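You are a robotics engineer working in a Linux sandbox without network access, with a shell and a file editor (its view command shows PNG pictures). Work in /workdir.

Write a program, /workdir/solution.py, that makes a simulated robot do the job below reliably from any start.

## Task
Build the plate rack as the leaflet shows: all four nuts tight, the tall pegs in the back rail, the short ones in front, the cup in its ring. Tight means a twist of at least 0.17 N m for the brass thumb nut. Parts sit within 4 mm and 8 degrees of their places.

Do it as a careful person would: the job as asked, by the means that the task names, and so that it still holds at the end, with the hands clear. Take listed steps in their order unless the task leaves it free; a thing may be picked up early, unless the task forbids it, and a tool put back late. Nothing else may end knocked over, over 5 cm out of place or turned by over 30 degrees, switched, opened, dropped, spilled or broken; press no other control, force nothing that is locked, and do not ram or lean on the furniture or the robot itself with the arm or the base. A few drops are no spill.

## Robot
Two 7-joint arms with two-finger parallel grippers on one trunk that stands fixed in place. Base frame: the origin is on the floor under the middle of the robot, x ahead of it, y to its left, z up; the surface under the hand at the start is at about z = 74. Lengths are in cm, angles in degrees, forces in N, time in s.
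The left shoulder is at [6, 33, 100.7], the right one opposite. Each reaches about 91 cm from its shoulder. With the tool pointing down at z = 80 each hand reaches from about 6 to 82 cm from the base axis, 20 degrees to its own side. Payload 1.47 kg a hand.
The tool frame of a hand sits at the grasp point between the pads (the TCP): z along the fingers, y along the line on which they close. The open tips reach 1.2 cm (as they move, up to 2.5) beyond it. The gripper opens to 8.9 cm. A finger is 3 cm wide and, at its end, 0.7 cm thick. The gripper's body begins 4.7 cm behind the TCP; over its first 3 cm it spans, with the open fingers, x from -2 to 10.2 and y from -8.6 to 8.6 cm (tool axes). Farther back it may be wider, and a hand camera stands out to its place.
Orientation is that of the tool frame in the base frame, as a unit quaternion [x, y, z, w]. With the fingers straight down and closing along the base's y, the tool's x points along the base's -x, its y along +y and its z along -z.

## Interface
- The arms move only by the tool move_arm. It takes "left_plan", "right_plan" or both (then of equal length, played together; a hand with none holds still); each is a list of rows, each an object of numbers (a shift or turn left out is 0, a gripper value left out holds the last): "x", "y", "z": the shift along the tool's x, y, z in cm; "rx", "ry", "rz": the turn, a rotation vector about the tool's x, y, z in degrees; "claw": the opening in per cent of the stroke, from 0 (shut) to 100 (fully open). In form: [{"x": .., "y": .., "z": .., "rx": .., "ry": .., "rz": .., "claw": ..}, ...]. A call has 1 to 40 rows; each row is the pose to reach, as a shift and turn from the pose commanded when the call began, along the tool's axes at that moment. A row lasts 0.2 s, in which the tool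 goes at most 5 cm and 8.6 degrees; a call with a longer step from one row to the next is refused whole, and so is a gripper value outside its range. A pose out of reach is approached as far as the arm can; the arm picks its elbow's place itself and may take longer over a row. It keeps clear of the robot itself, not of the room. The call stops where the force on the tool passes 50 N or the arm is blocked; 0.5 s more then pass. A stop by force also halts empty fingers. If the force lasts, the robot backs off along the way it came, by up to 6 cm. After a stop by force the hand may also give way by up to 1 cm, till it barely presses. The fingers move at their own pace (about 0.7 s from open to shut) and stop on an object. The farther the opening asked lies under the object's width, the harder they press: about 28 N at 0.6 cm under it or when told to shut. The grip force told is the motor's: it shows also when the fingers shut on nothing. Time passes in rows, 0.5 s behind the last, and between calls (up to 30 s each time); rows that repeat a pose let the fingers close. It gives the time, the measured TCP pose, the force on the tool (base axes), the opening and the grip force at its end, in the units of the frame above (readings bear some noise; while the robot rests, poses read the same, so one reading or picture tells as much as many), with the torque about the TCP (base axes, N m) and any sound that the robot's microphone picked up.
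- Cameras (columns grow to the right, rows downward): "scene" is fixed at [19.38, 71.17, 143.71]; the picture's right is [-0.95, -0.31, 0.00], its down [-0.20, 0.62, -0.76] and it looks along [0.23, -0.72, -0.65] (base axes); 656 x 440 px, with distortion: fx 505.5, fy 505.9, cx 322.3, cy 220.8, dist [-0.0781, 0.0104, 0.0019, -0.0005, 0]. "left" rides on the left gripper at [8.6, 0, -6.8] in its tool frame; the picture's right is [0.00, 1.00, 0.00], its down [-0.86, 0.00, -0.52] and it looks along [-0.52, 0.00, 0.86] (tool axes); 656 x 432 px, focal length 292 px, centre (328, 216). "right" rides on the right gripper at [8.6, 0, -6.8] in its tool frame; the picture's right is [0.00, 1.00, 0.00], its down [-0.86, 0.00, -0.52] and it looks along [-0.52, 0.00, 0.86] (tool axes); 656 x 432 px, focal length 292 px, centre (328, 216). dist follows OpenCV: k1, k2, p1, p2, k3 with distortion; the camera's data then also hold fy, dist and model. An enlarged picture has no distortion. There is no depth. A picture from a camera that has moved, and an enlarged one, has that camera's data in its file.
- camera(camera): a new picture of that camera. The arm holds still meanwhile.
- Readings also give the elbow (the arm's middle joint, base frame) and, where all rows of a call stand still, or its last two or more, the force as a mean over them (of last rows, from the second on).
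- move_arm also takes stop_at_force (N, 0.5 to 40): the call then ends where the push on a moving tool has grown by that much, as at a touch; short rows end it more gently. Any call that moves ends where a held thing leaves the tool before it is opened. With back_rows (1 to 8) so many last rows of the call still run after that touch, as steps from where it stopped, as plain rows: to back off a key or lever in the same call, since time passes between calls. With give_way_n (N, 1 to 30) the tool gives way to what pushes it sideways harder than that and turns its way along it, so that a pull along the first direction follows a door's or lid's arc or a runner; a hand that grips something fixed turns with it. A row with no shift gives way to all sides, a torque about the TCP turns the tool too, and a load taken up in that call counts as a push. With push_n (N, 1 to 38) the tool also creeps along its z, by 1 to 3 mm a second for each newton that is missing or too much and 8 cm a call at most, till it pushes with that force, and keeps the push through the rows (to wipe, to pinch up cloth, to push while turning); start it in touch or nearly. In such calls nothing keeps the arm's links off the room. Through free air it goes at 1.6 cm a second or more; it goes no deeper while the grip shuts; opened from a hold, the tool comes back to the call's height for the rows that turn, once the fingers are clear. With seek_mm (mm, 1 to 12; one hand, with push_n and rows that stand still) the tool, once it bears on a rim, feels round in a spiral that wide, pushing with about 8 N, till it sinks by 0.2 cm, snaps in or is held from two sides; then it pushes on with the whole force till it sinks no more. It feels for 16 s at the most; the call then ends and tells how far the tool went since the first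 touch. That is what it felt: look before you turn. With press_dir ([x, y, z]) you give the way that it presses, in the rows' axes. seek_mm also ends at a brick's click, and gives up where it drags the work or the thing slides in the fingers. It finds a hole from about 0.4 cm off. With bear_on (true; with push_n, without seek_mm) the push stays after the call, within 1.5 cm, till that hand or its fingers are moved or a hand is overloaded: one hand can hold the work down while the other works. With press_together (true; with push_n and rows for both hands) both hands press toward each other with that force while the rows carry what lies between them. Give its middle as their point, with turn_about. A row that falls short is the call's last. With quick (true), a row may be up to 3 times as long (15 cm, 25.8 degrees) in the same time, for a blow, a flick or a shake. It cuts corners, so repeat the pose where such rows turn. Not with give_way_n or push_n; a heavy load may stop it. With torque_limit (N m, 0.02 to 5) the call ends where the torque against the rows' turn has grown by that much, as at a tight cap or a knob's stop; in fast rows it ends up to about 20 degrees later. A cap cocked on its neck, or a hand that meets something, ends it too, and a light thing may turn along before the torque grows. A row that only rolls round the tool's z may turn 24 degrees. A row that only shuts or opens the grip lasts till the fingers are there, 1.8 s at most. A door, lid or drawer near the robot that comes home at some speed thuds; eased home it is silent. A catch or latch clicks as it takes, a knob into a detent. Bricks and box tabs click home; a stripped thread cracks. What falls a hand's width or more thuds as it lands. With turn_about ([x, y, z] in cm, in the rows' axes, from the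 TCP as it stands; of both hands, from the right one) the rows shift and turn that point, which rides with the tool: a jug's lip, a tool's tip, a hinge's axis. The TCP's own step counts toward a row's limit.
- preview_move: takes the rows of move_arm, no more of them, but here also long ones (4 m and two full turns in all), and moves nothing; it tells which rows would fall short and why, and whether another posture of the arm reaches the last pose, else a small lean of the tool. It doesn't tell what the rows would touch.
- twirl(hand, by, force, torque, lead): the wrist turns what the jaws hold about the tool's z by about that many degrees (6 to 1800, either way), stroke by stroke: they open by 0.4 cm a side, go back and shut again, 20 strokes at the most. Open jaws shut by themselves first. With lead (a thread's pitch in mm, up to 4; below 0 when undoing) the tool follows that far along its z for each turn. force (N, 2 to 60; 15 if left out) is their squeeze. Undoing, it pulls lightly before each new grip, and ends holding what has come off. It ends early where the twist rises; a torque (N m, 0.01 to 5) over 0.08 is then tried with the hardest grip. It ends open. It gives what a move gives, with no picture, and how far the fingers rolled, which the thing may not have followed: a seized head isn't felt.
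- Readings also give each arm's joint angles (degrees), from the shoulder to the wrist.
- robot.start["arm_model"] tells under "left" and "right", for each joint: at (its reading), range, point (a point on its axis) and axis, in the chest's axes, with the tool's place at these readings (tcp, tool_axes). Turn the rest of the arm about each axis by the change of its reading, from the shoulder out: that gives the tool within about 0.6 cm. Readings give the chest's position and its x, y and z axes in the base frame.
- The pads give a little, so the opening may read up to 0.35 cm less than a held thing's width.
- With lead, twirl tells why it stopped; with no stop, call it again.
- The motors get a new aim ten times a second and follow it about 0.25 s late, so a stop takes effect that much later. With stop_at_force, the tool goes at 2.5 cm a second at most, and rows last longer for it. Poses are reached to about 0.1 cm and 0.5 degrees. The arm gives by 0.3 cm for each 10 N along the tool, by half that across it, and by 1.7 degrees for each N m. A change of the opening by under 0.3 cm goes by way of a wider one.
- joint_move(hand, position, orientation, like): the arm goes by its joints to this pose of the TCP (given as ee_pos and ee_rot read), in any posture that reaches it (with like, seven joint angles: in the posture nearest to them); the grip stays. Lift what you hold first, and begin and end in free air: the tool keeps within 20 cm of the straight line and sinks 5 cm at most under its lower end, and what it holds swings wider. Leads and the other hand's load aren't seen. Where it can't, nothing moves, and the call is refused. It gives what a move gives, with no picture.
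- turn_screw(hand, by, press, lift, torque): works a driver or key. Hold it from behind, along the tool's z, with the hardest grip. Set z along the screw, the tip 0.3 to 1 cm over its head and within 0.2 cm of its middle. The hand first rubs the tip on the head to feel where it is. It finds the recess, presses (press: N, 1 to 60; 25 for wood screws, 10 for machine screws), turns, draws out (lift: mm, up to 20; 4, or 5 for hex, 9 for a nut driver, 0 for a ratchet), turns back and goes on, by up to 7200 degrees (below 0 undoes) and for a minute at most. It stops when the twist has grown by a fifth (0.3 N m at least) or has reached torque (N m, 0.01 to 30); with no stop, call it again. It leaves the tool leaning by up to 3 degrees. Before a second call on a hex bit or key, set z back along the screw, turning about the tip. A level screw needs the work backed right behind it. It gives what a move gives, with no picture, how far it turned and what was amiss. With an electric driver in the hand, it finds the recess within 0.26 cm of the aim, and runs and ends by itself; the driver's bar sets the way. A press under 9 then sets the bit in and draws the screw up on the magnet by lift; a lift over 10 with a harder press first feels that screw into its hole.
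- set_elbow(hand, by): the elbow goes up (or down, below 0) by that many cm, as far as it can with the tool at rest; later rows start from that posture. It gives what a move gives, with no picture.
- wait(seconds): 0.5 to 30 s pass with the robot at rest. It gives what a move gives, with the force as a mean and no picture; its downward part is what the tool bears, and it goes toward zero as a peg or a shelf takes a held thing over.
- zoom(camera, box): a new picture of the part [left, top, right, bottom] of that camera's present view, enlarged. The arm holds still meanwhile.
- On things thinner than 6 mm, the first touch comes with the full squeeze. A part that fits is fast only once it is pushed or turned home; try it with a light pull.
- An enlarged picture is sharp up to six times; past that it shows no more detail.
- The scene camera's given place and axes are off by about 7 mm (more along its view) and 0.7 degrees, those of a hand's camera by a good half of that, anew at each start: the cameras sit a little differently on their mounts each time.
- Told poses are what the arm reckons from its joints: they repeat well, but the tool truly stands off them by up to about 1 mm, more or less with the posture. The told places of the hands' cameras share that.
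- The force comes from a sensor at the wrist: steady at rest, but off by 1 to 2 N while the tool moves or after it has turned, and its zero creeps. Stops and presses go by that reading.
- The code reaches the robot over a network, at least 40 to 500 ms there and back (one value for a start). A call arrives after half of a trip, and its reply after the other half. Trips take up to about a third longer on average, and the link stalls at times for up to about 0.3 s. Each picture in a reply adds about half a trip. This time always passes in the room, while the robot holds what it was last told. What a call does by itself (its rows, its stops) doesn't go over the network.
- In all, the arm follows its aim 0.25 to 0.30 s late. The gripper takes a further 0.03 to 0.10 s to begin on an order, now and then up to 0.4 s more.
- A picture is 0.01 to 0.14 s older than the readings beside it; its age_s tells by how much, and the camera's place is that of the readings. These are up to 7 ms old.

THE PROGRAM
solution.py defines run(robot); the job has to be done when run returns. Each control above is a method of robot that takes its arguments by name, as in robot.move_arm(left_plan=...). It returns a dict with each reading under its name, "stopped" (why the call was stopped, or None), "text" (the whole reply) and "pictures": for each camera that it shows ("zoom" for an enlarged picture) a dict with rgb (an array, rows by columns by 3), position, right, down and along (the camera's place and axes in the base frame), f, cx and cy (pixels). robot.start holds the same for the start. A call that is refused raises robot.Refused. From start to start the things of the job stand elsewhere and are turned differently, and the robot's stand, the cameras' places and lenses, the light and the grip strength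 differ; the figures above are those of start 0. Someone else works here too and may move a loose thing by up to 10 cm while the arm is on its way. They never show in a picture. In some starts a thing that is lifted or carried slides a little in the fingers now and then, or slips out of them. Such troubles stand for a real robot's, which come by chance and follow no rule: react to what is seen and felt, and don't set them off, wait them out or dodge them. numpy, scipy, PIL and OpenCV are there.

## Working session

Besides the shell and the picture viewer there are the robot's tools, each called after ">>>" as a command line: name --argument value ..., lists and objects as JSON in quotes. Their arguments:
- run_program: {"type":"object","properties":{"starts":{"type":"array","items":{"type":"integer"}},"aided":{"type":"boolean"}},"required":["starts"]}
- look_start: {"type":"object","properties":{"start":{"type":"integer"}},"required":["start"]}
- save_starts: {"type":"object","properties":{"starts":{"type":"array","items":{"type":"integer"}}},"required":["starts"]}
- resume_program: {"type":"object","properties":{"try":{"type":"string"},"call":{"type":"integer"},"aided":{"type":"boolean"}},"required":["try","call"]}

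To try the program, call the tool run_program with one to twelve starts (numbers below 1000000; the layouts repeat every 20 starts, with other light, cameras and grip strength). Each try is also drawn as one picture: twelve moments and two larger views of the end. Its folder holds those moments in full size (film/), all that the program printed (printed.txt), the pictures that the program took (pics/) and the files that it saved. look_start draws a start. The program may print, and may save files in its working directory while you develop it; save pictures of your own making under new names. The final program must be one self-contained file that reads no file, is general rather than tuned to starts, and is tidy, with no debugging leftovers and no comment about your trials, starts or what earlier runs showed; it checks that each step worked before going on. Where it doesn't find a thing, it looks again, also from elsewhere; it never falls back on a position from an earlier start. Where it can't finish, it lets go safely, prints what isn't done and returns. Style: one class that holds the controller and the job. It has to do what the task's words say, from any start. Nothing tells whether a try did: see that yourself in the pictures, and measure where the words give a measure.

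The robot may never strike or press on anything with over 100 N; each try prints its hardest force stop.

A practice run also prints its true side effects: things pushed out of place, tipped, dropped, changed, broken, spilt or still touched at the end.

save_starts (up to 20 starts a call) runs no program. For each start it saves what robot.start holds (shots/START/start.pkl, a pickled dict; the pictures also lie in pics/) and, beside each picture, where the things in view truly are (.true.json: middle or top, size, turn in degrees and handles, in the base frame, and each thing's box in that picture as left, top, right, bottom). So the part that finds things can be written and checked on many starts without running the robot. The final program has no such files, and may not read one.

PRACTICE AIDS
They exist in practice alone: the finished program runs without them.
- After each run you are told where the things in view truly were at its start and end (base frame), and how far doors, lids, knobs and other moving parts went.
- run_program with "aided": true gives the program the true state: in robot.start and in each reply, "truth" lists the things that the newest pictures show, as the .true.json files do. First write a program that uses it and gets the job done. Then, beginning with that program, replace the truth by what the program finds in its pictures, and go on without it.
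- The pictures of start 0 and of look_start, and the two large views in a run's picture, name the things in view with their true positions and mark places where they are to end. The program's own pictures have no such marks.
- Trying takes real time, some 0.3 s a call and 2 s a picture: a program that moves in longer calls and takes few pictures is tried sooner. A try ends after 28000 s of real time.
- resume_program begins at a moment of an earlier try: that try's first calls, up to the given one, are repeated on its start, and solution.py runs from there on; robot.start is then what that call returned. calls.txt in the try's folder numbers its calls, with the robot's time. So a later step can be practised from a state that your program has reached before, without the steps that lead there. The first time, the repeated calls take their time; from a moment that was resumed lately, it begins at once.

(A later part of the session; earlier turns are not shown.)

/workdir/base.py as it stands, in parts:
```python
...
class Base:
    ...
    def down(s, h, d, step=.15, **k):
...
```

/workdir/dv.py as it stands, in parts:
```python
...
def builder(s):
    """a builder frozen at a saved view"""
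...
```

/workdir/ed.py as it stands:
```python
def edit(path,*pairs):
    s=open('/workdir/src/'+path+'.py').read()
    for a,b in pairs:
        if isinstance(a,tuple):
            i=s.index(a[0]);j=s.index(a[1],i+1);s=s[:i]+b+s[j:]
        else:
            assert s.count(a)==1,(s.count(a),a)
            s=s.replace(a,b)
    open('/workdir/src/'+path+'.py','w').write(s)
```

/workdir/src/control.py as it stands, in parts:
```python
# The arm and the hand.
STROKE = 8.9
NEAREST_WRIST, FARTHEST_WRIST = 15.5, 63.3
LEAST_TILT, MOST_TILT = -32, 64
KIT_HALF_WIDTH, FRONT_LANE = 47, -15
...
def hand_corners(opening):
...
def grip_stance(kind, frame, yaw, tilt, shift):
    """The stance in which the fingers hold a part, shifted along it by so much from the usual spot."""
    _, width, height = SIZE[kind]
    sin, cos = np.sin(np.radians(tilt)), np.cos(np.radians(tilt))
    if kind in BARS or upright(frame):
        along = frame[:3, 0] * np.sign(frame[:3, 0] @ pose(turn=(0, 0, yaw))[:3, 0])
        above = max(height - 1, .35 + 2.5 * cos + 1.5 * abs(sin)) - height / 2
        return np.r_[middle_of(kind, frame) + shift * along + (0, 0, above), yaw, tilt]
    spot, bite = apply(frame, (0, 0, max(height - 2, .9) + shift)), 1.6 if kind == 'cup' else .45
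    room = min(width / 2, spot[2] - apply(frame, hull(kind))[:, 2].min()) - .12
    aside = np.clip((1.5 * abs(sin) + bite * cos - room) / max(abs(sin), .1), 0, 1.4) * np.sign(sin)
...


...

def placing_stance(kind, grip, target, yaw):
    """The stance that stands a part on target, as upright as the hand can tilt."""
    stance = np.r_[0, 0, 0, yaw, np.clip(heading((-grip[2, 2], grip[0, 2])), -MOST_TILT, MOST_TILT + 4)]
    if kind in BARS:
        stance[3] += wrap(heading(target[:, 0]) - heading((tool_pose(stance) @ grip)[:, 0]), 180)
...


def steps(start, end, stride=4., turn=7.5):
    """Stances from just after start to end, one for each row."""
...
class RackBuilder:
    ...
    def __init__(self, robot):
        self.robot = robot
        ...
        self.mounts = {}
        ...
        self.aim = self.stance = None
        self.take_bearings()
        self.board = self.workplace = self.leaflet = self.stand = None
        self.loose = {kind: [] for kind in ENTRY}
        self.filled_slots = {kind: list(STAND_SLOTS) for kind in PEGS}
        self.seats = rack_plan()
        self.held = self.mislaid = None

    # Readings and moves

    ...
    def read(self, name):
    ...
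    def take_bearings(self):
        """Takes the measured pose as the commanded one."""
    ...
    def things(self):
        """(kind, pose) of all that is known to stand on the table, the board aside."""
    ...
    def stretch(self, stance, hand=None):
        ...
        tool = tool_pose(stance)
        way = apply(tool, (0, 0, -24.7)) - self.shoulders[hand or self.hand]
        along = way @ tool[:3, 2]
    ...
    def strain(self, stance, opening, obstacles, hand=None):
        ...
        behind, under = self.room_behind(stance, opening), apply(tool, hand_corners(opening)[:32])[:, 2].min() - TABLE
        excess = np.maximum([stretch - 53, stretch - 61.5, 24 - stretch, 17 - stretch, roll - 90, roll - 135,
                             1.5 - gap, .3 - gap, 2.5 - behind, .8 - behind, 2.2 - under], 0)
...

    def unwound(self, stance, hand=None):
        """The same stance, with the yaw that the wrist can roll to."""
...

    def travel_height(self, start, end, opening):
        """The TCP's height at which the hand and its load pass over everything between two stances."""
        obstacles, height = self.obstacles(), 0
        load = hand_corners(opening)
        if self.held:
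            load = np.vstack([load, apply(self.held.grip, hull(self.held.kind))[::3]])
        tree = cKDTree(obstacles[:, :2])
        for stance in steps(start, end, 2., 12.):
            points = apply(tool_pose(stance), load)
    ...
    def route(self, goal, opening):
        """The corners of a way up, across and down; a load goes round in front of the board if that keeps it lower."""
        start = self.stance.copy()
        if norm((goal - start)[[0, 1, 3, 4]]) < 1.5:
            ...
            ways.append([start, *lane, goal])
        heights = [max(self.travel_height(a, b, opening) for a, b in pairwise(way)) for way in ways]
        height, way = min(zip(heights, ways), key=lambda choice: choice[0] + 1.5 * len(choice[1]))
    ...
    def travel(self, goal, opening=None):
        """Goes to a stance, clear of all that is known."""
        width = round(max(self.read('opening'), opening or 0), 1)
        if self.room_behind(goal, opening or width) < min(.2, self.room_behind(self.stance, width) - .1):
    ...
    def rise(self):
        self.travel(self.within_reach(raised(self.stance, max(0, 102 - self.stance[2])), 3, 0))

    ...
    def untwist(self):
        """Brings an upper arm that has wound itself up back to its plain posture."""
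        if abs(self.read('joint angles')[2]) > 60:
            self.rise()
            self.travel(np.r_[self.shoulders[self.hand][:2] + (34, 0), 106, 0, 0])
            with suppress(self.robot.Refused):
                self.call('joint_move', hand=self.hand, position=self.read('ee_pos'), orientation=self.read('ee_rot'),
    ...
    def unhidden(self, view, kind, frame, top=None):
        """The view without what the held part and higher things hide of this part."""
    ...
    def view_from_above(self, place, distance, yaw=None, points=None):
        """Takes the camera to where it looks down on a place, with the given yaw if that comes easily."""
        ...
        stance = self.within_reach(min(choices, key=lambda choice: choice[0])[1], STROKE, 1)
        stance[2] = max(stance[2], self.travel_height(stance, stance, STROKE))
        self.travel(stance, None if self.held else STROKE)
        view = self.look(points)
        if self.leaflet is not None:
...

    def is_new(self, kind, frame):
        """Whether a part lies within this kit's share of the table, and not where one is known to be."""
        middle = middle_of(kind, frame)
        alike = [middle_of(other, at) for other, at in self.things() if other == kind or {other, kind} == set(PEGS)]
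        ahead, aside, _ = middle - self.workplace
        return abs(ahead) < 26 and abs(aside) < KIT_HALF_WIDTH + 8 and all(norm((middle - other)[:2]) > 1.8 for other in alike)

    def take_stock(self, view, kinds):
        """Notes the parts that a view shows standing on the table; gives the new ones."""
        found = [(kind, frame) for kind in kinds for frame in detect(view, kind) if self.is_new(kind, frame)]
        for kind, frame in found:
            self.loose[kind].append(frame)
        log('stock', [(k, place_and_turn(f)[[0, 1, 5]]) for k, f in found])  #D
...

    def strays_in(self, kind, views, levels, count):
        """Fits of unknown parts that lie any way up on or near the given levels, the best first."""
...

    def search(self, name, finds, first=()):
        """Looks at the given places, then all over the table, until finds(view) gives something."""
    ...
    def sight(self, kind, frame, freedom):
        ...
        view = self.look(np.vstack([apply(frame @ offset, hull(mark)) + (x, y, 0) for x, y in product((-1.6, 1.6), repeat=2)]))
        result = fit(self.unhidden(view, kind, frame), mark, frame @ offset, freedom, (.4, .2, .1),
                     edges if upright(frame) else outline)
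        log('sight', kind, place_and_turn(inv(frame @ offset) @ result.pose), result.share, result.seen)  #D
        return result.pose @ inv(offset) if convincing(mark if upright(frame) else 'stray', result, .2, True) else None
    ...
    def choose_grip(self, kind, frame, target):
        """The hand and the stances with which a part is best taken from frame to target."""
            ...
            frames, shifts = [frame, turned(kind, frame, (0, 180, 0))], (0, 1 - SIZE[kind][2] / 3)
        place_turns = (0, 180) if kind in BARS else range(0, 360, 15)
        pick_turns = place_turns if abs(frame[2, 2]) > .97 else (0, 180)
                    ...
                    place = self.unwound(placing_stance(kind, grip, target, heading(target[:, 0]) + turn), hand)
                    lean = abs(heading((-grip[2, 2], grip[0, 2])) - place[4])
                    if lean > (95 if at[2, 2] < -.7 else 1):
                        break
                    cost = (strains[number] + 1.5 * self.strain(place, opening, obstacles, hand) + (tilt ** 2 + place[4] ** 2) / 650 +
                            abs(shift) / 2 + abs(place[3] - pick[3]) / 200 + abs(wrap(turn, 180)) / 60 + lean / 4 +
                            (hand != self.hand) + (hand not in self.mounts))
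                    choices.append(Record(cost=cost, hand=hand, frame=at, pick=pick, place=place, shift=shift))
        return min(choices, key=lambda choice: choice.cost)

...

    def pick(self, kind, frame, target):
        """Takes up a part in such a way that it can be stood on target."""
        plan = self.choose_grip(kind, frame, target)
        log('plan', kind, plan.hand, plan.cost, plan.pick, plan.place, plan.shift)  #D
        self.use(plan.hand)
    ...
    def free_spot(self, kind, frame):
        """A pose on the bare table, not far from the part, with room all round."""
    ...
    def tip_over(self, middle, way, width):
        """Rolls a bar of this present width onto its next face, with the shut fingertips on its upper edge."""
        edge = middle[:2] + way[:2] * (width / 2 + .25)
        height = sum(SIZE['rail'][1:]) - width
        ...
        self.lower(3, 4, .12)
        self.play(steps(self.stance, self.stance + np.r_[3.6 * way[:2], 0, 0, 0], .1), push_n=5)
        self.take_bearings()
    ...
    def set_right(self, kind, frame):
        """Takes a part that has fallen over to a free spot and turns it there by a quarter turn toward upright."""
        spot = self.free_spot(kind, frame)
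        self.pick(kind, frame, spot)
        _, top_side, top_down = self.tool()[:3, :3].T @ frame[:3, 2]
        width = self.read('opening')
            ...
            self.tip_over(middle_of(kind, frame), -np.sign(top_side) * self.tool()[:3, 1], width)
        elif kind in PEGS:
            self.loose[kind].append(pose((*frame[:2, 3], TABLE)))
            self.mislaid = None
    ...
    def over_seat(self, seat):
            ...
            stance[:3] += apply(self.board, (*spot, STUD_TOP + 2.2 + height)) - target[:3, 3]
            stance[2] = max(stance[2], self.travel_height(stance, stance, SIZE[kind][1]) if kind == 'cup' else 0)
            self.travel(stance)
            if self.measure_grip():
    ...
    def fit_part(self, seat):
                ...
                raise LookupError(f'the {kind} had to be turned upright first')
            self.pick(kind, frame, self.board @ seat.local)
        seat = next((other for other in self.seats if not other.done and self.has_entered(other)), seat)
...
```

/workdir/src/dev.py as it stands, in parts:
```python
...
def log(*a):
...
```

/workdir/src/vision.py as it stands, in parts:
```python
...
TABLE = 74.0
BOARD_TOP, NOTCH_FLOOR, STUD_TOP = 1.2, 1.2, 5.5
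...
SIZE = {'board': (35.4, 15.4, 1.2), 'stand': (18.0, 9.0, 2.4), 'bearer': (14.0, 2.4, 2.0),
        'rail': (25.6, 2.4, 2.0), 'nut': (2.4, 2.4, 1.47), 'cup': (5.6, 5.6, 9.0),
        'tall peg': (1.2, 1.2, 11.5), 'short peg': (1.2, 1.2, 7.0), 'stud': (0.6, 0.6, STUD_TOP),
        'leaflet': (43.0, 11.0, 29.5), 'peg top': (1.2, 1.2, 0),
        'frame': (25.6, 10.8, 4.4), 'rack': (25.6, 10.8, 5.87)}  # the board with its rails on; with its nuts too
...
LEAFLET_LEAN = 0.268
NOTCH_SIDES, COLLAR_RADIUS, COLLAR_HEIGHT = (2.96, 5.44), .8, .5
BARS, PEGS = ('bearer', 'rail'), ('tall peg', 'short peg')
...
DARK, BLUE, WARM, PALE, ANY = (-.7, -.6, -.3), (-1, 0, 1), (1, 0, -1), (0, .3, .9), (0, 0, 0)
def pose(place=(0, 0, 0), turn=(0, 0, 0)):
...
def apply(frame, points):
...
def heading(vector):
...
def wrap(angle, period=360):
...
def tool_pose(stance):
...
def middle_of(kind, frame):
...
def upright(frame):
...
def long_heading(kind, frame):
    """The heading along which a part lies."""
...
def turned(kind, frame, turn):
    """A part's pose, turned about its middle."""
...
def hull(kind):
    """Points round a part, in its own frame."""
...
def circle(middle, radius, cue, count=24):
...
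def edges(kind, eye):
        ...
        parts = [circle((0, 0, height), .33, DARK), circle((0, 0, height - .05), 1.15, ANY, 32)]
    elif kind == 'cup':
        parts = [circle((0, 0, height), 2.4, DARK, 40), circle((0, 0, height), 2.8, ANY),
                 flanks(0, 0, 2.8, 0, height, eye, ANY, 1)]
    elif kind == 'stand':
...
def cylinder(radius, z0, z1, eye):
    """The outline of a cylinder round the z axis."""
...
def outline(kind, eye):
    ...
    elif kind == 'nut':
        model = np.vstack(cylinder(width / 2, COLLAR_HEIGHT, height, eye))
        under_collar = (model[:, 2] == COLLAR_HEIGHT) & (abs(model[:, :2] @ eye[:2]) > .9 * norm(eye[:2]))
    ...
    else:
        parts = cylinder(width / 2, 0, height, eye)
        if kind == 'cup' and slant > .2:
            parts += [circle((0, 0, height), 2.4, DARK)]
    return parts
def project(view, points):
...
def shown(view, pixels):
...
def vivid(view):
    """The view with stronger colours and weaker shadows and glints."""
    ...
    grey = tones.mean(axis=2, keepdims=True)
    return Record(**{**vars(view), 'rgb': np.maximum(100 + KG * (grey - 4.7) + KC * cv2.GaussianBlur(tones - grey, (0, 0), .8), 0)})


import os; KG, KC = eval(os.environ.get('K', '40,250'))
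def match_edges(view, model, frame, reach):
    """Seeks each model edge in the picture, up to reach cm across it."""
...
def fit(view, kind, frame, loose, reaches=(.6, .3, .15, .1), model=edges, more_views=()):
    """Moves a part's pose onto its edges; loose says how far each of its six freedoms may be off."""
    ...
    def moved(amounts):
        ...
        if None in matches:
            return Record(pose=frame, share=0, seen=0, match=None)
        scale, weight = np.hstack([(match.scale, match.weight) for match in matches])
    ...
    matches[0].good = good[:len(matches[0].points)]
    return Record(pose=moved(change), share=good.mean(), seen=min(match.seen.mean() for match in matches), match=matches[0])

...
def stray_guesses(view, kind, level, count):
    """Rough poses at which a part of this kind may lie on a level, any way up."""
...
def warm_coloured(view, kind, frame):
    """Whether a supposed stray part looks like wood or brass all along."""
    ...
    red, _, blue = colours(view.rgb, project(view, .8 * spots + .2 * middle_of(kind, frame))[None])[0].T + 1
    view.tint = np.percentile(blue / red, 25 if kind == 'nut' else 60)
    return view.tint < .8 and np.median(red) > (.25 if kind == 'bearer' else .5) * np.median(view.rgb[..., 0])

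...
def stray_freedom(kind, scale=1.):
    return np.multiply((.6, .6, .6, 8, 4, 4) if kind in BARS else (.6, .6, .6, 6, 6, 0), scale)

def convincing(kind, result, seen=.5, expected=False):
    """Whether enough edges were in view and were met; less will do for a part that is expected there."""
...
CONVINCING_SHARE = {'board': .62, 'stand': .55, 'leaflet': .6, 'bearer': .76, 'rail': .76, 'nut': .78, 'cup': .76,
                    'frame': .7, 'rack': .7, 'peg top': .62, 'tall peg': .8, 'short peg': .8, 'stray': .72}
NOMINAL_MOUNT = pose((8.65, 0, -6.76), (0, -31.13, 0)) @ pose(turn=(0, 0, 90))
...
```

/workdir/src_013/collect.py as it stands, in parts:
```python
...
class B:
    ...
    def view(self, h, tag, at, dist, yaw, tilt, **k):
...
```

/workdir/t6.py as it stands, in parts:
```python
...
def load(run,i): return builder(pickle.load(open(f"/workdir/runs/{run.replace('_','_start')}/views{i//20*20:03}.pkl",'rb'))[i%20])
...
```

View /workdir/pics/m.png

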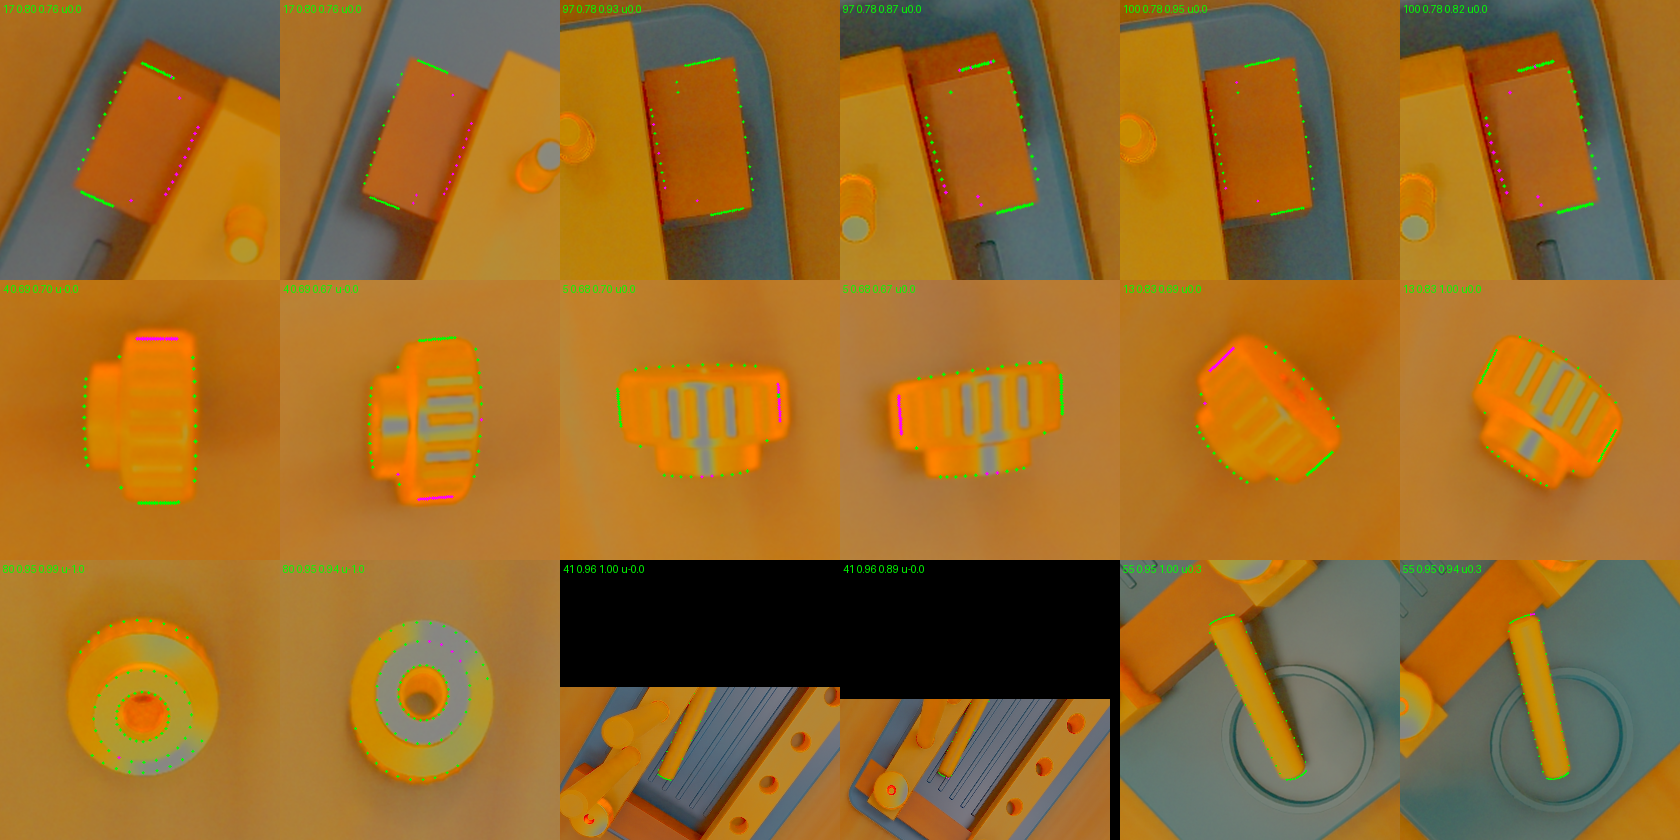

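```bash
cd /workdir; python3 - <<'E'
from ed import edit
edit('vision',
("model = np.vstack(cylinder(width / 2, COLLAR_HEIGHT, height, eye))","model = np.vstack(cylinder(KNURL_RADIUS, COLLAR_HEIGHT, height, eye))"),
("NOTCH_SIDES, COLLAR_RADIUS, COLLAR_HEIGHT = (2.96, 5.44), .8, .5","NOTCH_SIDES, KNURL_RADIUS, COLLAR_RADIUS, COLLAR_HEIGHT = (2.96, 5.44), 1.28, .8, .5"),
("import os; KG, KC = eval(os.environ.get('K', '40,250'))\n",""),
("    return Record(**{**vars(view), 'rgb': np.maximum(100 + KG * (grey - 4.7) + KC * cv2.GaussianBlur(tones - grey, (0, 0), .8), 0)})",
 "    rgb = 100 + 40 * (grey - 4.7) + 250 * cv2.GaussianBlur(tones - grey, (0, 0), .8)\n    return Record(**{**vars(view), 'rgb': np.maximum(rgb, 0)})"),
("    return np.multiply((.6, .6, .6, 8, 4, 4) if kind in BARS else (.6, .6, .6, 6, 6, 0), scale)",
 "    return np.multiply((.6, .6, .6, 8, 4, 4) if kind in BARS else (.6, .6, .6, 6, 6, 0), scale * (1 + (kind == 'cup')))"))
edit('control',
(("    def is_new(self","    def take_stock"),'''    def is_new(self, kind, frame):
        """Whether a part lies within this kit's share of the table, and not where something is known to be."""
        middle = middle_of(kind, frame)
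        ahead, aside, _ = middle - self.workplace
        for other, at in self.things():
            alike = other == kind or {other, kind} == set(PEGS)
            outside = (abs((middle - middle_of(other, at)) @ at[:3, :3]) - np.divide(SIZE[other], 2)).max()
            if alike and norm((middle - middle_of(other, at))[:2]) < 1.1 or other != 'stud' and outside < .45:
                return False
        return abs(ahead) < 26 and abs(aside) < KIT_HALF_WIDTH + 8

'''),
(("    def strays_in(self","    def search"),'''    def strays_in(self, kind, views, levels, count, hints=()):
        """Fits of unknown parts that lie any way up on or near the given levels, the best first."""
        results, clearer = [], views if kind in BARS else [vivid(view) for view in views]
        reaches = (1.5, 1.5, 1) * (kind == 'cup') + (.7, .35, .15)
        for level in np.add(TABLE, levels):
            first, *more = [self.unhidden(view, kind, pose(), level + 1) for view in clearer]
            results += [fit(first, kind, guess, stray_freedom(kind), reaches, outline, more)
                        for guess in (*stray_guesses(first, kind, level, count), *hints)]
        found, bare = [], self.unhidden(views[0], kind, pose(), TABLE)
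        for result in results:  # before known things more is asked, as their own edges may mislead
            pixels = project(bare, apply(result.pose, hull(kind)))
            result.share -= .12 * np.mean(shown(views[0], pixels) > shown(bare, pixels))
        for result in sorted(results, key=lambda result: -result.share - .25 * result.seen):
            apart = all(norm(middle_of(kind, result.pose - other.pose)[:2]) > 2.5 for other in found)
            if (apart and convincing('stray', result, .45, True) and self.is_new(kind, result.pose)
                    and warm_coloured(views[0], kind, result.pose)):
                found.append(result)
        log('strays', len(views), [(np.r_[middle_of(kind, r.pose), r.pose[2, 2], r.share, r.seen]) for r in found[:4]])  #D
        return found

    def take_strays(self, view, kind, checked):
        """Checks from two sides whatever in a view may be a stray part, and notes the first one that is."""
        for rough in self.strays_in(kind, [view], (0, 1.2, 2.8, 4.4), 8)[:3]:
            middle, distance = middle_of(kind, rough.pose), 19 + max(SIZE[kind]) / 3
            if sum(norm((middle - other)[:2]) < 2 for other in checked) > 1:
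                continue
            checked.append(middle)
            points = np.vstack([apply(rough.pose, hull(kind)) + shift for shift in product((-2.5, 2.5), repeat=3)])
            across = pose(middle, (0, 0, long_heading(kind, rough.pose)))
            views = [self.view_from_above(apply(across, (0, side * distance, 0)), distance, None, points) for side in (-.3, .3)]
            for result in self.strays_in(kind, views, np.arange(0, 5.1, .625), 3, [rough.pose])[:1]:
                if convincing('stray bar' if kind in BARS else 'stray', result, .45):
                    self.loose[kind].append(result.pose)
                    return [result.pose]
        return []

'''),
("""        result = fit(self.unhidden(view, kind, frame), mark, frame @ offset, freedom, (.4, .2, .1),
                     edges if upright(frame) else outline)
""","""        view = self.unhidden(view if upright(frame) or kind in BARS else vivid(view), kind, frame)
        result = fit(view, mark, frame @ offset, freedom, (.4, .2, .1), edges if upright(frame) else outline)
"""))
edit('vision',("'stray': .72}","'stray': .76, 'stray bar': .7}"))
E
OMP_NUM_THREADS=1 python3 bench.py; python3 - <<'E'
import re,glob,numpy as np
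ok=[]
for f in glob.glob('runs/01[2345]*/log.txt'):
    t=open(f).read().split('\n')
    for i,l in enumerate(t):
        m=re.match(r'#\d+ t\S+ ([lr]) mv \d+ \[([^\]]*)\] \[([^\]]*)\]',l)
        if m:
            p=np.array(m[2].split(),float);y,tl=np.radians(np.array(m[3].split(),float)[:2])
            w=p-24.7*np.array([np.sin(tl)*np.cos(y),np.sin(tl)*np.sin(y),-np.cos(tl)])
            ok.append((min(w[0],p[0]),any('did not get to' in k for k in t[i+1:i+5]),f[5:8]<'015'))
ok=np.array(ok)
for lo in range(8,30,2):
    s=ok[(ok[:,0]>=lo)&(ok[:,0]<lo+2)]; print(lo,len(s),int(s[:,1].sum()),int(s[:,2].sum()),end=' | ')
E
grep -n -m1 -B6 -E ' J \S+ \S+ -[0-9]+ ' runs/015_start54/log.txt | cut -c1-170
```

```text
bearer 1 | 30:0.75 | 32:0.82 | 58:0.73 | 59:0.71 | 60:0.53 | 63:0.70 | 65:0.84 t0.62 | 67:0.91 | 91:0.82 | 101:0.80 | 113:0.84
bearer 2 | 31:0.88 | 33:0.87 | 61:0.74 | 62:0.70 | 64:0.81 | 66:0.85 t0.56 | 68:0.66 t0.56 | 92:0.85 t0.58 | 102:0.84 | 114:0.86
rail 1 | 48:0.96 | 69:0.98 t0.63 | 93:0.88 | 115:0.96 | 117:1.00 | 119:1.00 | 121:1.00 | 123:1.00 | 125:1.00 | 127:1.00 | 129:1.00
rail 2 | 49:0.93 | 70:0.96 t0.58 | 94:0.99 | 116:0.91 | 118:0.97 | 120:0.99 | 122:0.96 | 124:0.98 | 126:0.98 | 128:0.98 | 130:0.97
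nut 1 | 0:0.93 | 1:#1 0.81 | 2:0.89 | 7:#1 0.88 | 9:#1 0.67 | 10:#7 0.46 | 11:0.98 | 34:1.00 | 36:1.00 | 50:0.94 | 71:0.93 | 72:1.00 | 73:1.00 | 77:#1 0.80 t0.58 | 79:1.00 | 81:1.00 | 83:MISS 1.00 | 85:0.97 | 87:1.00 | 89:1.00 | 103:1.00 | 105:0.96 t0.70 | 107:0.85 t0.75
nut 2 | 3:0.99 | 4:0.99 | 5:0.97 | 6:NEG 0.52 | 8:0.99 | 12:0.97 | 13:1.00 | 14:1.00 | 15:NEG 0.59 t0.59 | 16:NEG 0.65 t0.58 | 17:NEG 0.59 | 35:0.99 | 37:0.98 | 51:1.00 | 74:0.94 | 75:0.96 | 76:0.94 | 78:0.87 | 80:0.95 u-1.0 dz0.3 | 82:0.95 u-1.0 dz0.3 | 84:0.93 u-1.0 dz0.3 | 86:0.95 u-1.0 dz0.3 | 88:0.92 u-1.0 dz0.3 | 90:0.93 u-1.0 dz0.3 | 95:NEG - | 96:NEG 0.50 | 97:NEG 0.62 | 98:NEG 0.49 | 99:NEG 0.58 | 100:NEG 0.47 | 104:0.99 | 106:0.99 | 108:0.99
tall peg 1 | 20:#1 0.90 | 38:0.99 | 40:0.96 | 43:0.97 | 45:MISS 0.68 | 52:0.97 | 109:0.94
tall peg 2 | 18:NEG 0.68 t0.71 | 19:NEG - | 21:0.78 | 39:0.96 | 41:0.96 dz-1.4 | 42:NEG 0.39 | 44:0.96 | 46:0.93 dz-0.3 | 53:0.93 | 110:0.97
short peg 1 | 54:0.92 | 56:1.00 | 111:0.93
short peg 2 | 22:NEG 0.68 t0.59 | 23:NEG 0.71 t0.80 | 24:NEG 0.60 | 47:NEG - | 55:0.95 u0.3 dz1.0 | 57:0.95 | 112:0.94
cup 1 | 25:0.99 | 26:0.96 | 27:0.97
cup 2 | 28:0.98 u-0.6 | 29:0.99 u-0.6
365.0596070289612
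8 41 38 0 | 10 11 10 0 | 12 10 2 0 | 14 21 10 6 | 16 33 6 3 | 18 75 32 3 | 20 51 3 5 | 22 56 0 14 | 24 87 0 40 | 26 149 1 68 | 28 165 2 41 | 350-#244 t531.1 l mv 8 [29.97 2.1 90.4] [-52. 15.1 -0.1] o8.88/0 J 23 30 34 -14 ez 130
351-#245 V100 view_from_above 2.6
352-strays 2 []
353-#246 t538.6 l mv 12 [52.29 11.45 84.91] [-47.8 30.1 0.2] o8.88/0 J 16 11 11 -74 ez 129
354-#247 t539.5 l set_elbow {'by': 25} [52.29 11.45 84.91] [-47.8 30.1 0.2] o8.88/0 J 16 11 11 -74 ez 129
355-#248 V101 view_from_above 2.7
356:#249 t542.3 l mv 9 [54.06 19.08 84.98] [-16.1 29.8 0.] o8.88/0 J 36 -16 -2 -19 ez 129
```

```bash
cd /workdir; python3 - <<'E'
from ed import edit
edit('vision',
("return Record(pose=frame, share=0, seen=0, match=None)","return Record(pose=frame, share=0, met=0, seen=0, match=None)"),
("    return Record(pose=moved(change), share=good.mean(), seen=min(match.seen.mean() for match in matches), match=matches[0])",
 "    return Record(pose=moved(change), share=good.mean(), met=good.sum(), match=matches[0],\n                  seen=min(match.seen.mean() for match in matches))"),
("""    view.tint = np.percentile(blue / red, 25 if kind == 'nut' else 60)
    return view.tint < .8 and""","""    view.tint = np.percentile(blue / red, 25 if kind == 'nut' else 60)  #D
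    warm = np.percentile(blue / red, 15) < .85 if kind == 'nut' else np.percentile(blue / red, 60) < .72
    return warm and"""))
edit('control',
("key=lambda result: -result.share - .25 * result.seen):","key=lambda result: -result.share * (1 + result.met / 600) - .15 * result.seen):"),
("NEAREST_WRIST, FARTHEST_WRIST = 15.5, 63.3","NEAREST_WRIST, FARTHEST_WRIST, TRUNK_FRONT = 15.5, 63.3, 22"),
("""    if kind in BARS or upright(frame):
        along = frame[:3, 0] * np.sign(frame[:3, 0] @ pose(turn=(0, 0, yaw))[:3, 0])
        above = max(height - 1, .35 + 2.5 * cos + 1.5 * abs(sin)) - height / 2
""","""    if kind in BARS or abs(frame[2, 2]) > .97:
        along = pose(turn=(0, 0, yaw))[:3, 0]
        if kind in BARS:
            along = frame[:3, 0] * np.sign(frame[:3, 0] @ along)
        above = max(height - 1, (.18 if kind == 'nut' else .35) + 2.5 * cos + 1.5 * abs(sin)) - height / 2
"""),
('''    """The stance that stands a part on target, as upright as the hand can tilt."""
    stance = np.r_[0, 0, 0, yaw, np.clip(heading((-grip[2, 2], grip[0, 2])), -MOST_TILT, MOST_TILT + 4)]
''','''    """The stance that sets a part on target, as nearly as the hand can tilt."""
    stance = np.r_[0, 0, 0, yaw, np.clip(placing_tilt(grip, target), -MOST_TILT, MOST_TILT + 4)]
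'''),
("def placing_stance(",'''def placing_tilt(grip, target):
    """The tilt at which the held part stands or lies, like target."""
    tilt = heading((-grip[2, 2], grip[0, 2]))
    return tilt if upright(target) else wrap(tilt + 90, 180)


def placing_stance('''),
("        self.held = self.mislaid = None\n","        self.held = self.mislaid = None\n        self.out_of_reach = {hand: [] for hand in self.shoulders}\n"),
(("        excess = np.maximum([stretch - 53","    def unwound"),'''        trunk = min(stance[0], apply(tool, WRIST)[0]) - TRUNK_FRONT
        excess = np.maximum([stretch - 53, stretch - 61.5, 24 - stretch, 17 - stretch, roll - 90, roll - 135,
                             1.5 - gap, .3 - gap, 2.5 - behind, .8 - behind, 2.2 - under, -trunk], 0)
        failures = sum(norm((stance - other) / (6, 6, 12, 25, 12)) < 1 for other in self.out_of_reach[hand or self.hand])
        return np.sum((excess / (6, .2, 5, .5, 25, 3, .8, .08, 1.2, .08, .25, .7)) ** 2) + 15 * failures

'''),
("way = apply(tool, (0, 0, -24.7)) -","way = apply(tool, WRIST) -"),
("STROKE = 8.9\n","STROKE, WRIST = 8.9, (0, 0, -24.7)\n"),
(("    def travel_height","        load = hand_corners(opening)\n        if self.held"),'''    def clear_heights(self, stances, opening):
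        """For each stance, the TCP's height at which the hand and its load pass over everything near."""
        obstacles, heights = self.obstacles(), []
'''),
(("        for stance in steps(start, end, 2., 12.):","        start = self.stance.copy()"),'''        for stance in stances:
            points = apply(tool_pose(stance), load)
            tops = [obstacles[near, 2].max(initial=TABLE + (BOARD_TOP if self.held else 6))
                    for near in tree.query_ball_point(points[:, :2], 3.7)]
            heights.append((tops - points[:, 2]).max() + 1.8 + stance[2])
        return np.array(heights)

    def route(self, goal, opening):
        """A way up, across and down.  A load is carried low: it climbs late, and may go round in front of the board."""
'''),
(("        heights = [max(self.travel_height","        width = round("),'''        choices = []
        for way in ways:
            stances = np.array([start] + [stance for a, b in pairwise(way) for stance in steps(a, b, 3.1, 7.4)])
            heights = self.clear_heights(stances, opening)
            choices.append((heights.max() + 1.5 * len(way), stances, heights))
        _, stances, heights = min(choices, key=lambda choice: choice[0])
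        if self.held:
            heights[[0, -1]] = np.maximum(heights[[0, -1]], (start[2], goal[2]))
            rows = np.arange(len(heights))
            stances[:, 2] = (heights - 1.5 * np.maximum(rows - rows[:, None] - 1, 0)).max(axis=1)
        else:
            stances[:, 2] = np.maximum(stances[:, 2], heights.max())
        return [start, *stances, goal]

    def travel(self, goal, opening=None, roughly=False):
        """Goes to a stance, clear of all that is known."""
'''),
("""            self.take_bearings()
        raise LookupError('the arm did not get to where it was sent')
""","""            self.take_bearings()
        self.out_of_reach[self.hand].append(goal)
        if not roughly:
            raise LookupError('the arm did not get to where it was sent')
"""),
("max(0, 102 - self.stance[2])), 3, 0))","max(0, 102 - self.stance[2])), 3, 0), roughly=True)"),
("""        \"\"\"Brings an upper arm that has wound itself up back to its plain posture.\"\"\"
        if abs(self.read('joint angles')[2]) > 60:
            self.rise()
            self.travel(np.r_[self.shoulders[self.hand][:2] + (34, 0), 106, 0, 0])
""","""        \"\"\"Brings an arm that has wound itself up back to its plain posture.\"\"\"
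        _, _, upper_arm, _, forearm, _, _ = self.read('joint angles')
        if abs(upper_arm) > 60 or abs(forearm) > 110:
            self.rise()
            self.travel(np.r_[self.shoulders[self.hand][:2] + (34, 0), 106, 0, 0], roughly=True)
"""),
("""        stance[2] = max(stance[2], self.travel_height(stance, stance, STROKE))
        self.travel(stance, None if self.held else STROKE)
""","""        stance[2] = max(stance[2], *self.clear_heights([stance], STROKE))
        self.travel(stance, None if self.held else STROKE, roughly=True)
"""),
("            stance[2] = max(stance[2], self.travel_height(stance, stance, SIZE[kind][1]) if kind == 'cup' else 0)\n",
 "            if kind == 'cup':\n                stance[2] = max(stance[2], *self.clear_heights([stance], SIZE[kind][1]))\n"),
("""        place_turns = (0, 180) if""","""        elif lying and frame[2, 2] < -.97:
            shifts = (.6,)
        place_turns = (0, 180) if"""),
("""lean = abs(heading((-grip[2, 2], grip[0, 2])) - place[4])
                    if lean > (95 if at[2, 2] < -.7 else 1):""","""lean = abs(placing_tilt(grip, target) - place[4])
                    if lean > 20 * (kind == 'nut' and not upright(target)) + 1:"""),
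("abs(shift) / 2 + abs(place[3] - pick[3]) / 200 + abs(wrap(turn, 180)) / 60 + lean / 4 +","abs(shift) / 2 + abs(place[3] - pick[3]) / 200 + abs(wrap(turn, 180)) / 60 +"),
("        return min(choices, key=lambda choice: choice.cost)","        return min(choices, key=lambda choice: choice.cost, default=Record(cost=np.inf))"),
('''    def pick(self, kind, frame, target):
        """Takes up a part in such a way that it can be stood on target."""
        plan = self.choose_grip(kind, frame, target)
''','''    def pick(self, kind, plan):
        """Takes up a part with a chosen grip."""
        if plan.cost > 400:
            raise RuntimeError(f'the hands cannot get at the {kind}')
'''),
("self.pick(kind, frame, self.board @ seat.local)","self.pick(kind, self.choose_grip(kind, frame, self.board @ seat.local))"),
("(width / 2 + .25)","(width / 2 - .25)"),("np.r_[3.6 * way[:2]","np.r_[4.1 * way[:2]"),
(('        """Takes a part that has fallen over to a free','        _, top_side'),'''        """Takes a part that has fallen over to a free spot; turns it a quarter turn toward upright if there is room."""
        spot = self.free_spot(kind, frame)
        plan = self.choose_grip(kind, frame, spot)
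        if kind not in BARS and plan.cost > 20:
            lying = spot @ pose(turn=(90, 0, 0))
            easier = self.choose_grip(kind, frame, lying)
            if easier.cost < plan.cost - 20:
                spot, plan = lying, easier
        self.pick(kind, plan)
'''),
("        elif kind in PEGS:\n            self.loose[kind].append(pose((*frame","        elif kind in PEGS and upright(spot):\n            self.loose[kind].append(pose((*frame"),
)
E
grep -n travel_height src/*.py; cat t5.py; cat > t10.py <<'E'
from t6 import *
b,v=load('015_41',370); b.strays_in('short peg',[v],(0,1.2,2.8,4.4),8); print(b.filled_slots)
b,v=load('015_43',131); b.strays_in('tall peg',[v],(0,1.2,2.8,4.4),8)
E
python3 t10.py; OMP_NUM_THREADS=1 python3 bench.py cup bearer
```

```text
from dv import *
S=pickle.load(open('runs/013_start40/states.pkl','rb'))
def at(n):
    b=RackBuilder.__new__(RackBuilder); vars(b).update(pickle.loads(S[n][1])); b.reading=S[n][2]; b.workplace=apply(b.board,(4,0,0)); return b
for n in (0,2,4,8,12,13,17,18):
    b=at(n); s=b.seats[n]; t=time.process_time(); p=b.choose_grip(s.kind,b.next_part(s.kind),b.board@s.local); print(n,s.kind,p.hand,round(p.cost,1),p.pick,p.place,p.shift,round(time.process_time()-t,1))
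rng=np.random.default_rng(0)
for n,turn,where in ((10,90,(0,0,1.2)),(10,90,(5,-14,0)),(15,90,(0,0,1.2)),(15,90,(15,-14,0)),(5,90,(15,-14,0)),(5,180,(15,-14,0)),(5,180,(0,0,1.2)),(18,90,(5,-16,0))):
    b=at(n); k=b.seats[n].kind; h=SIZE[k][2]; r=SIZE[k][1]/2 if turn==90 else h/2
    f=turned(k,b.board@pose(np.add(where,(0,0,r-h/2)),(0,0,rng.uniform(-20,20) if where[2] else rng.uniform(0,360))),(0,turn,0)); b.loose[k].append(f)
    t=time.process_time(); sp=b.free_spot(k,f); p=b.choose_grip(k,f,sp); print(n,k,turn,apply(inv(b.board),sp[:3,3])[:2],p.hand,round(p.cost,1),p.pick,p.place,round(p.shift,1),round(time.process_time()-t,1))
strays 1 [array([59.49, -5.45, 80.19,  0.99,  0.82,  1.  ])]
{'tall peg': [], 'short peg': []}
strays 1 [array([57.31, 10.95, 78.83, -0.22,  0.68,  1.  ])]
bearer 1 | 30:0.75 | 32:0.82 | 58:0.73 | 59:0.71 | 60:0.53 | 63:0.70 | 65:0.84 t0.62 | 67:0.91 | 91:0.82 | 101:0.80 | 113:0.84
bearer 2 | 31:0.88 | 33:0.87 | 61:0.74 | 62:0.70 | 64:0.81 | 66:0.85 t0.56 | 68:0.66 t0.56 | 92:0.85 t0.58 | 102:0.84 | 114:0.86
cup 1 | 25:0.99 | 26:0.98 | 27:0.97
cup 2 | 28:0.98 u-0.6 | 29:0.99 u-0.6
50.15957832336426
```

```bash
cd /workdir; python3 - <<'E'
from ed import edit
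edit('vision',("""    else:
        parts = cylinder(width / 2, 0, height, eye)
""","""    elif kind in PEGS and eye[2] > 1.5 * norm(eye[:2]):
        parts = cylinder(width / 2, 2, height, eye)[1:]  # its foot may stand in a hole
    else:
        parts = cylinder(width / 2, 0, height, eye)
"""))
edit('control',
(("        results, clearer = [], views if","        found, bare = []"),'''        @cache
        def views_down_to(height):
            return [self.unhidden(view, kind, pose(), height) for view in clearer]

        def refined(guess):
            first, *more = views_down_to(round(middle_of(kind, guess)[2] + .2))
            reaches = (1.5, 1.5, 1) * (kind == 'cup') + (.7, .35, .15)
            return fit(first, kind, guess, stray_freedom(kind), reaches, outline, more)

        def merit(result):
            return result.share * (1 + result.met / 600) + .15 * result.seen

        clearer = views if kind in BARS else [vivid(view) for view in views]
        rough = [guess for z in levels for guess in stray_guesses(views_down_to(TABLE + z + 1)[0], kind, TABLE + z, count)]
        results = sorted(map(refined, [*rough, *hints]), key=merit, reverse=True)
        results += [refined(turned(kind, result.pose, (180, 0, 0))) for result in results[:4]]
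'''),
("found, bare = [], self.unhidden(views[0], kind, pose(), TABLE)","found, bare = [], views_down_to(TABLE)[0]"),
("key=lambda result: -result.share * (1 + result.met / 600) - .15 * result.seen):","key=merit, reverse=True):"))
E
cat >> t10.py <<'E'
V=views('015_start41'); p=np.array([59.5,-5.5,78])
def sees(s):
    l=apply(inv(s['tool']@NOMINAL_MOUNT),p); px=np.array([s['cx'],s['cy']])+s['f']*l[:2]/l[2]; return 60<px[0]<600 and 15<px[1]<290 and l[2]<34
I=[i for i in range(370,560) if sees(V[i])]; print(I)
for i in I[1:4]:
    b,v=builder(V[370]); print(V[i]['tool'][:3,3]); b.strays_in('short peg',[v,builder(V[i])[1]],np.arange(0,5.1,.625),3)
E
python3 t10.py; OMP_NUM_THREADS=1 python3 bench.py cup peg; sed -i 's/; p=b.choose_grip(k,f,sp); print/; q=b.choose_grip(k,f,sp@pose(turn=(90,0,0))); print("   flat",round(q.cost,1),q.pick,q.place); p=b.choose_grip(k,f,sp); p=p if p.cost<1e9 else q; print/' t5.py; sed -i 's/b.workplace=apply(b.board,(4,0,0));/b.workplace=apply(b.board,(4,0,0)); b.mislaid=None; b.out_of_reach=dict(left=[],right=[]); b.loose={k:b.loose.get(k,[]) for k in ENTRY};/' t5.py; python3 t5.py | tail -16
```

```text
strays 1 [array([59.51, -5.48, 79.99, -0.99,  0.88,  1.  ])]
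{'tall peg': [], 'short peg': []}
strays 1 [array([57.92, 11.98, 77.1 ,  0.14,  0.77,  1.  ])]
[370, 371, 386, 389, 420, 421, 422, 423, 424, 425, 430, 431, 434, 435, 436, 437, 438, 448, 471, 476, 496, 497, 505, 536, 539, 559]
[48.19  1.33 95.71]
strays 2 []
[54.41  2.16 93.96]
strays 2 [array([59.49, -5.47, 80.15, -0.99,  0.82,  1.  ])]
[48.13  1.39 95.74]
strays 2 []
tall peg 1 | 20:0.93 | 38:0.99 | 40:0.96 | 43:0.97 | 45:MISS 0.77 | 52:0.97 | 109:0.92
tall peg 2 | 18:NEG 0.68 t0.71 | 19:NEG - | 21:0.94 u-0.1 | 39:0.96 | 41:0.96 dz-1.4 | 42:NEG - | 44:0.96 | 46:0.93 dz-0.5 | 53:0.93 | 110:0.99
short peg 1 | 54:1.00 | 56:1.00 | 111:0.98
short peg 2 | 22:NEG 0.88 | 23:NEG - | 24:NEG 0.85 | 47:NEG - | 55:0.95 u0.3 dz1.0 | 57:0.96 | 112:0.96
cup 1 | 25:0.99 | 26:0.98 | 27:0.97
cup 2 | 28:0.98 u-0.6 | 29:0.99 u-0.6
87.02546262741089
   flat 2.6 [52.93  6.99 78.   94.7   8.  ] [36.64 10.26 76.8  90.    8.  ]
10 tall peg 90 [ -8.81 -16.18] left 15.0 [ 52.97   6.42  78.21 -85.3  -24.  ] [  37.85   20.9    83.12 -120.     66.  ] 0 3.4
   flat 0.4 [42.36  5.38 76.65  6.35  0.  ] [36.64 15.28 76.65 90.    0.  ]
10 tall peg 90 [  4.22 -16.  ] right 8.2 [34.93  4.56 77.03  6.35 32.  ] [ 35.42   7.89  83.47 120.   -58.  ] 0 2.8
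   flat 39.2 [52.53  9.28 78.11 70.77 48.  ] [36.64 21.78 76.91 90.   48.  ]
15 short peg 90 [ -8.78 -16.2 ] left 49.2 [51.98  7.71 78.11 70.77 48.  ] [ 37.79  20.79  79.68  60.   -42.  ] 0 3.9
   flat 0.0 [38.61 -6.51 76.65 95.08  0.  ] [36.64 -7.92 76.65 90.    0.  ]
15 short peg 90 [ 12.93 -15.87] right 6.3 [38.67 -7.19 76.91 95.08 48.  ] [ 36.64  -0.61  79.68  90.   -42.  ] 0 2.8
   flat 0.6 [38.29 -5.15 77.25 21.78  0.  ] [ 36.63  -1.95  77.25 -90.     0.  ]
5 nut 90 [ 12.79 -15.85] left 8.4 [  37.52   -5.46   77.07 -158.22  -24.  ] [ 36.63  -0.97  76.39 -90.    66.  ] 0 0.6
   flat 7.6 [  38.26   -5.66   77.09 -107.4   -32.  ] [ 36.63  -1.22  76.6  -90.    58.  ]
5 nut 180 [ 12.79 -15.85] left 7.6 [  38.26   -5.66   77.09 -107.4   -32.  ] [ 36.63  -1.22  76.6  -90.    58.  ] 0.6 0.9
   flat 24.2 [ 52.1    9.63  78.29 183.27 -32.  ] [51.48 34.32 76.6  45.   58.  ]
5 nut 180 [-25.8   -0.52] right 24.2 [ 52.1    9.63  78.29 183.27 -32.  ] [51.48 34.32 76.6  45.   58.  ] 0.6 1.1
   flat 1.6 [34.16  5.34 77.36 -8.11  0.  ] [ 46.83  40.74  77.36 -75.     0.  ]
18 cup 90 [-24.15  -4.36] right 10.3 [ 33.93   5.37  77.31 171.89 -24.  ] [48.39 33.54 81.23 60.   66.  ] 0 0.8
```

```bash
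cd /workdir; python3 - <<'E'
from ed import edit
edit('vision',("            parts += [circle((0, 0, height), 2.4, DARK)]","            parts += [circle((0, 0, height), 2.4, ANY, 32)]"))
edit('control',
("for result in results[:4]]","for result in results[:4] if kind not in PEGS]"),
("""        if lying and kind in PEGS:
""","""        tilts = range(LEAST_TILT, MOST_TILT + 1, 8) if lying else range(0, 49, 8)
        if lying and kind in PEGS:
"""),
("            shifts = (.6,)\n","            tilts, shifts = (-8,), (.6,)\n"),
("range(LEAST_TILT * lying, 49 + 16 * lying, 8), shifts)","tilts, shifts)"),
("if lean > 20 * (kind == 'nut' and not upright(target)) + 1:","if lean > (1 if upright(target) else 15):"))
E
OMP_NUM_THREADS=1 python3 bench.py cup; python3 mk.py
```

```text
cup 1 | 25:0.99 | 26:0.98 | 27:0.97
cup 2 | 28:0.98 u-0.6 | 29:0.99 u-0.6
9.728546857833862
```

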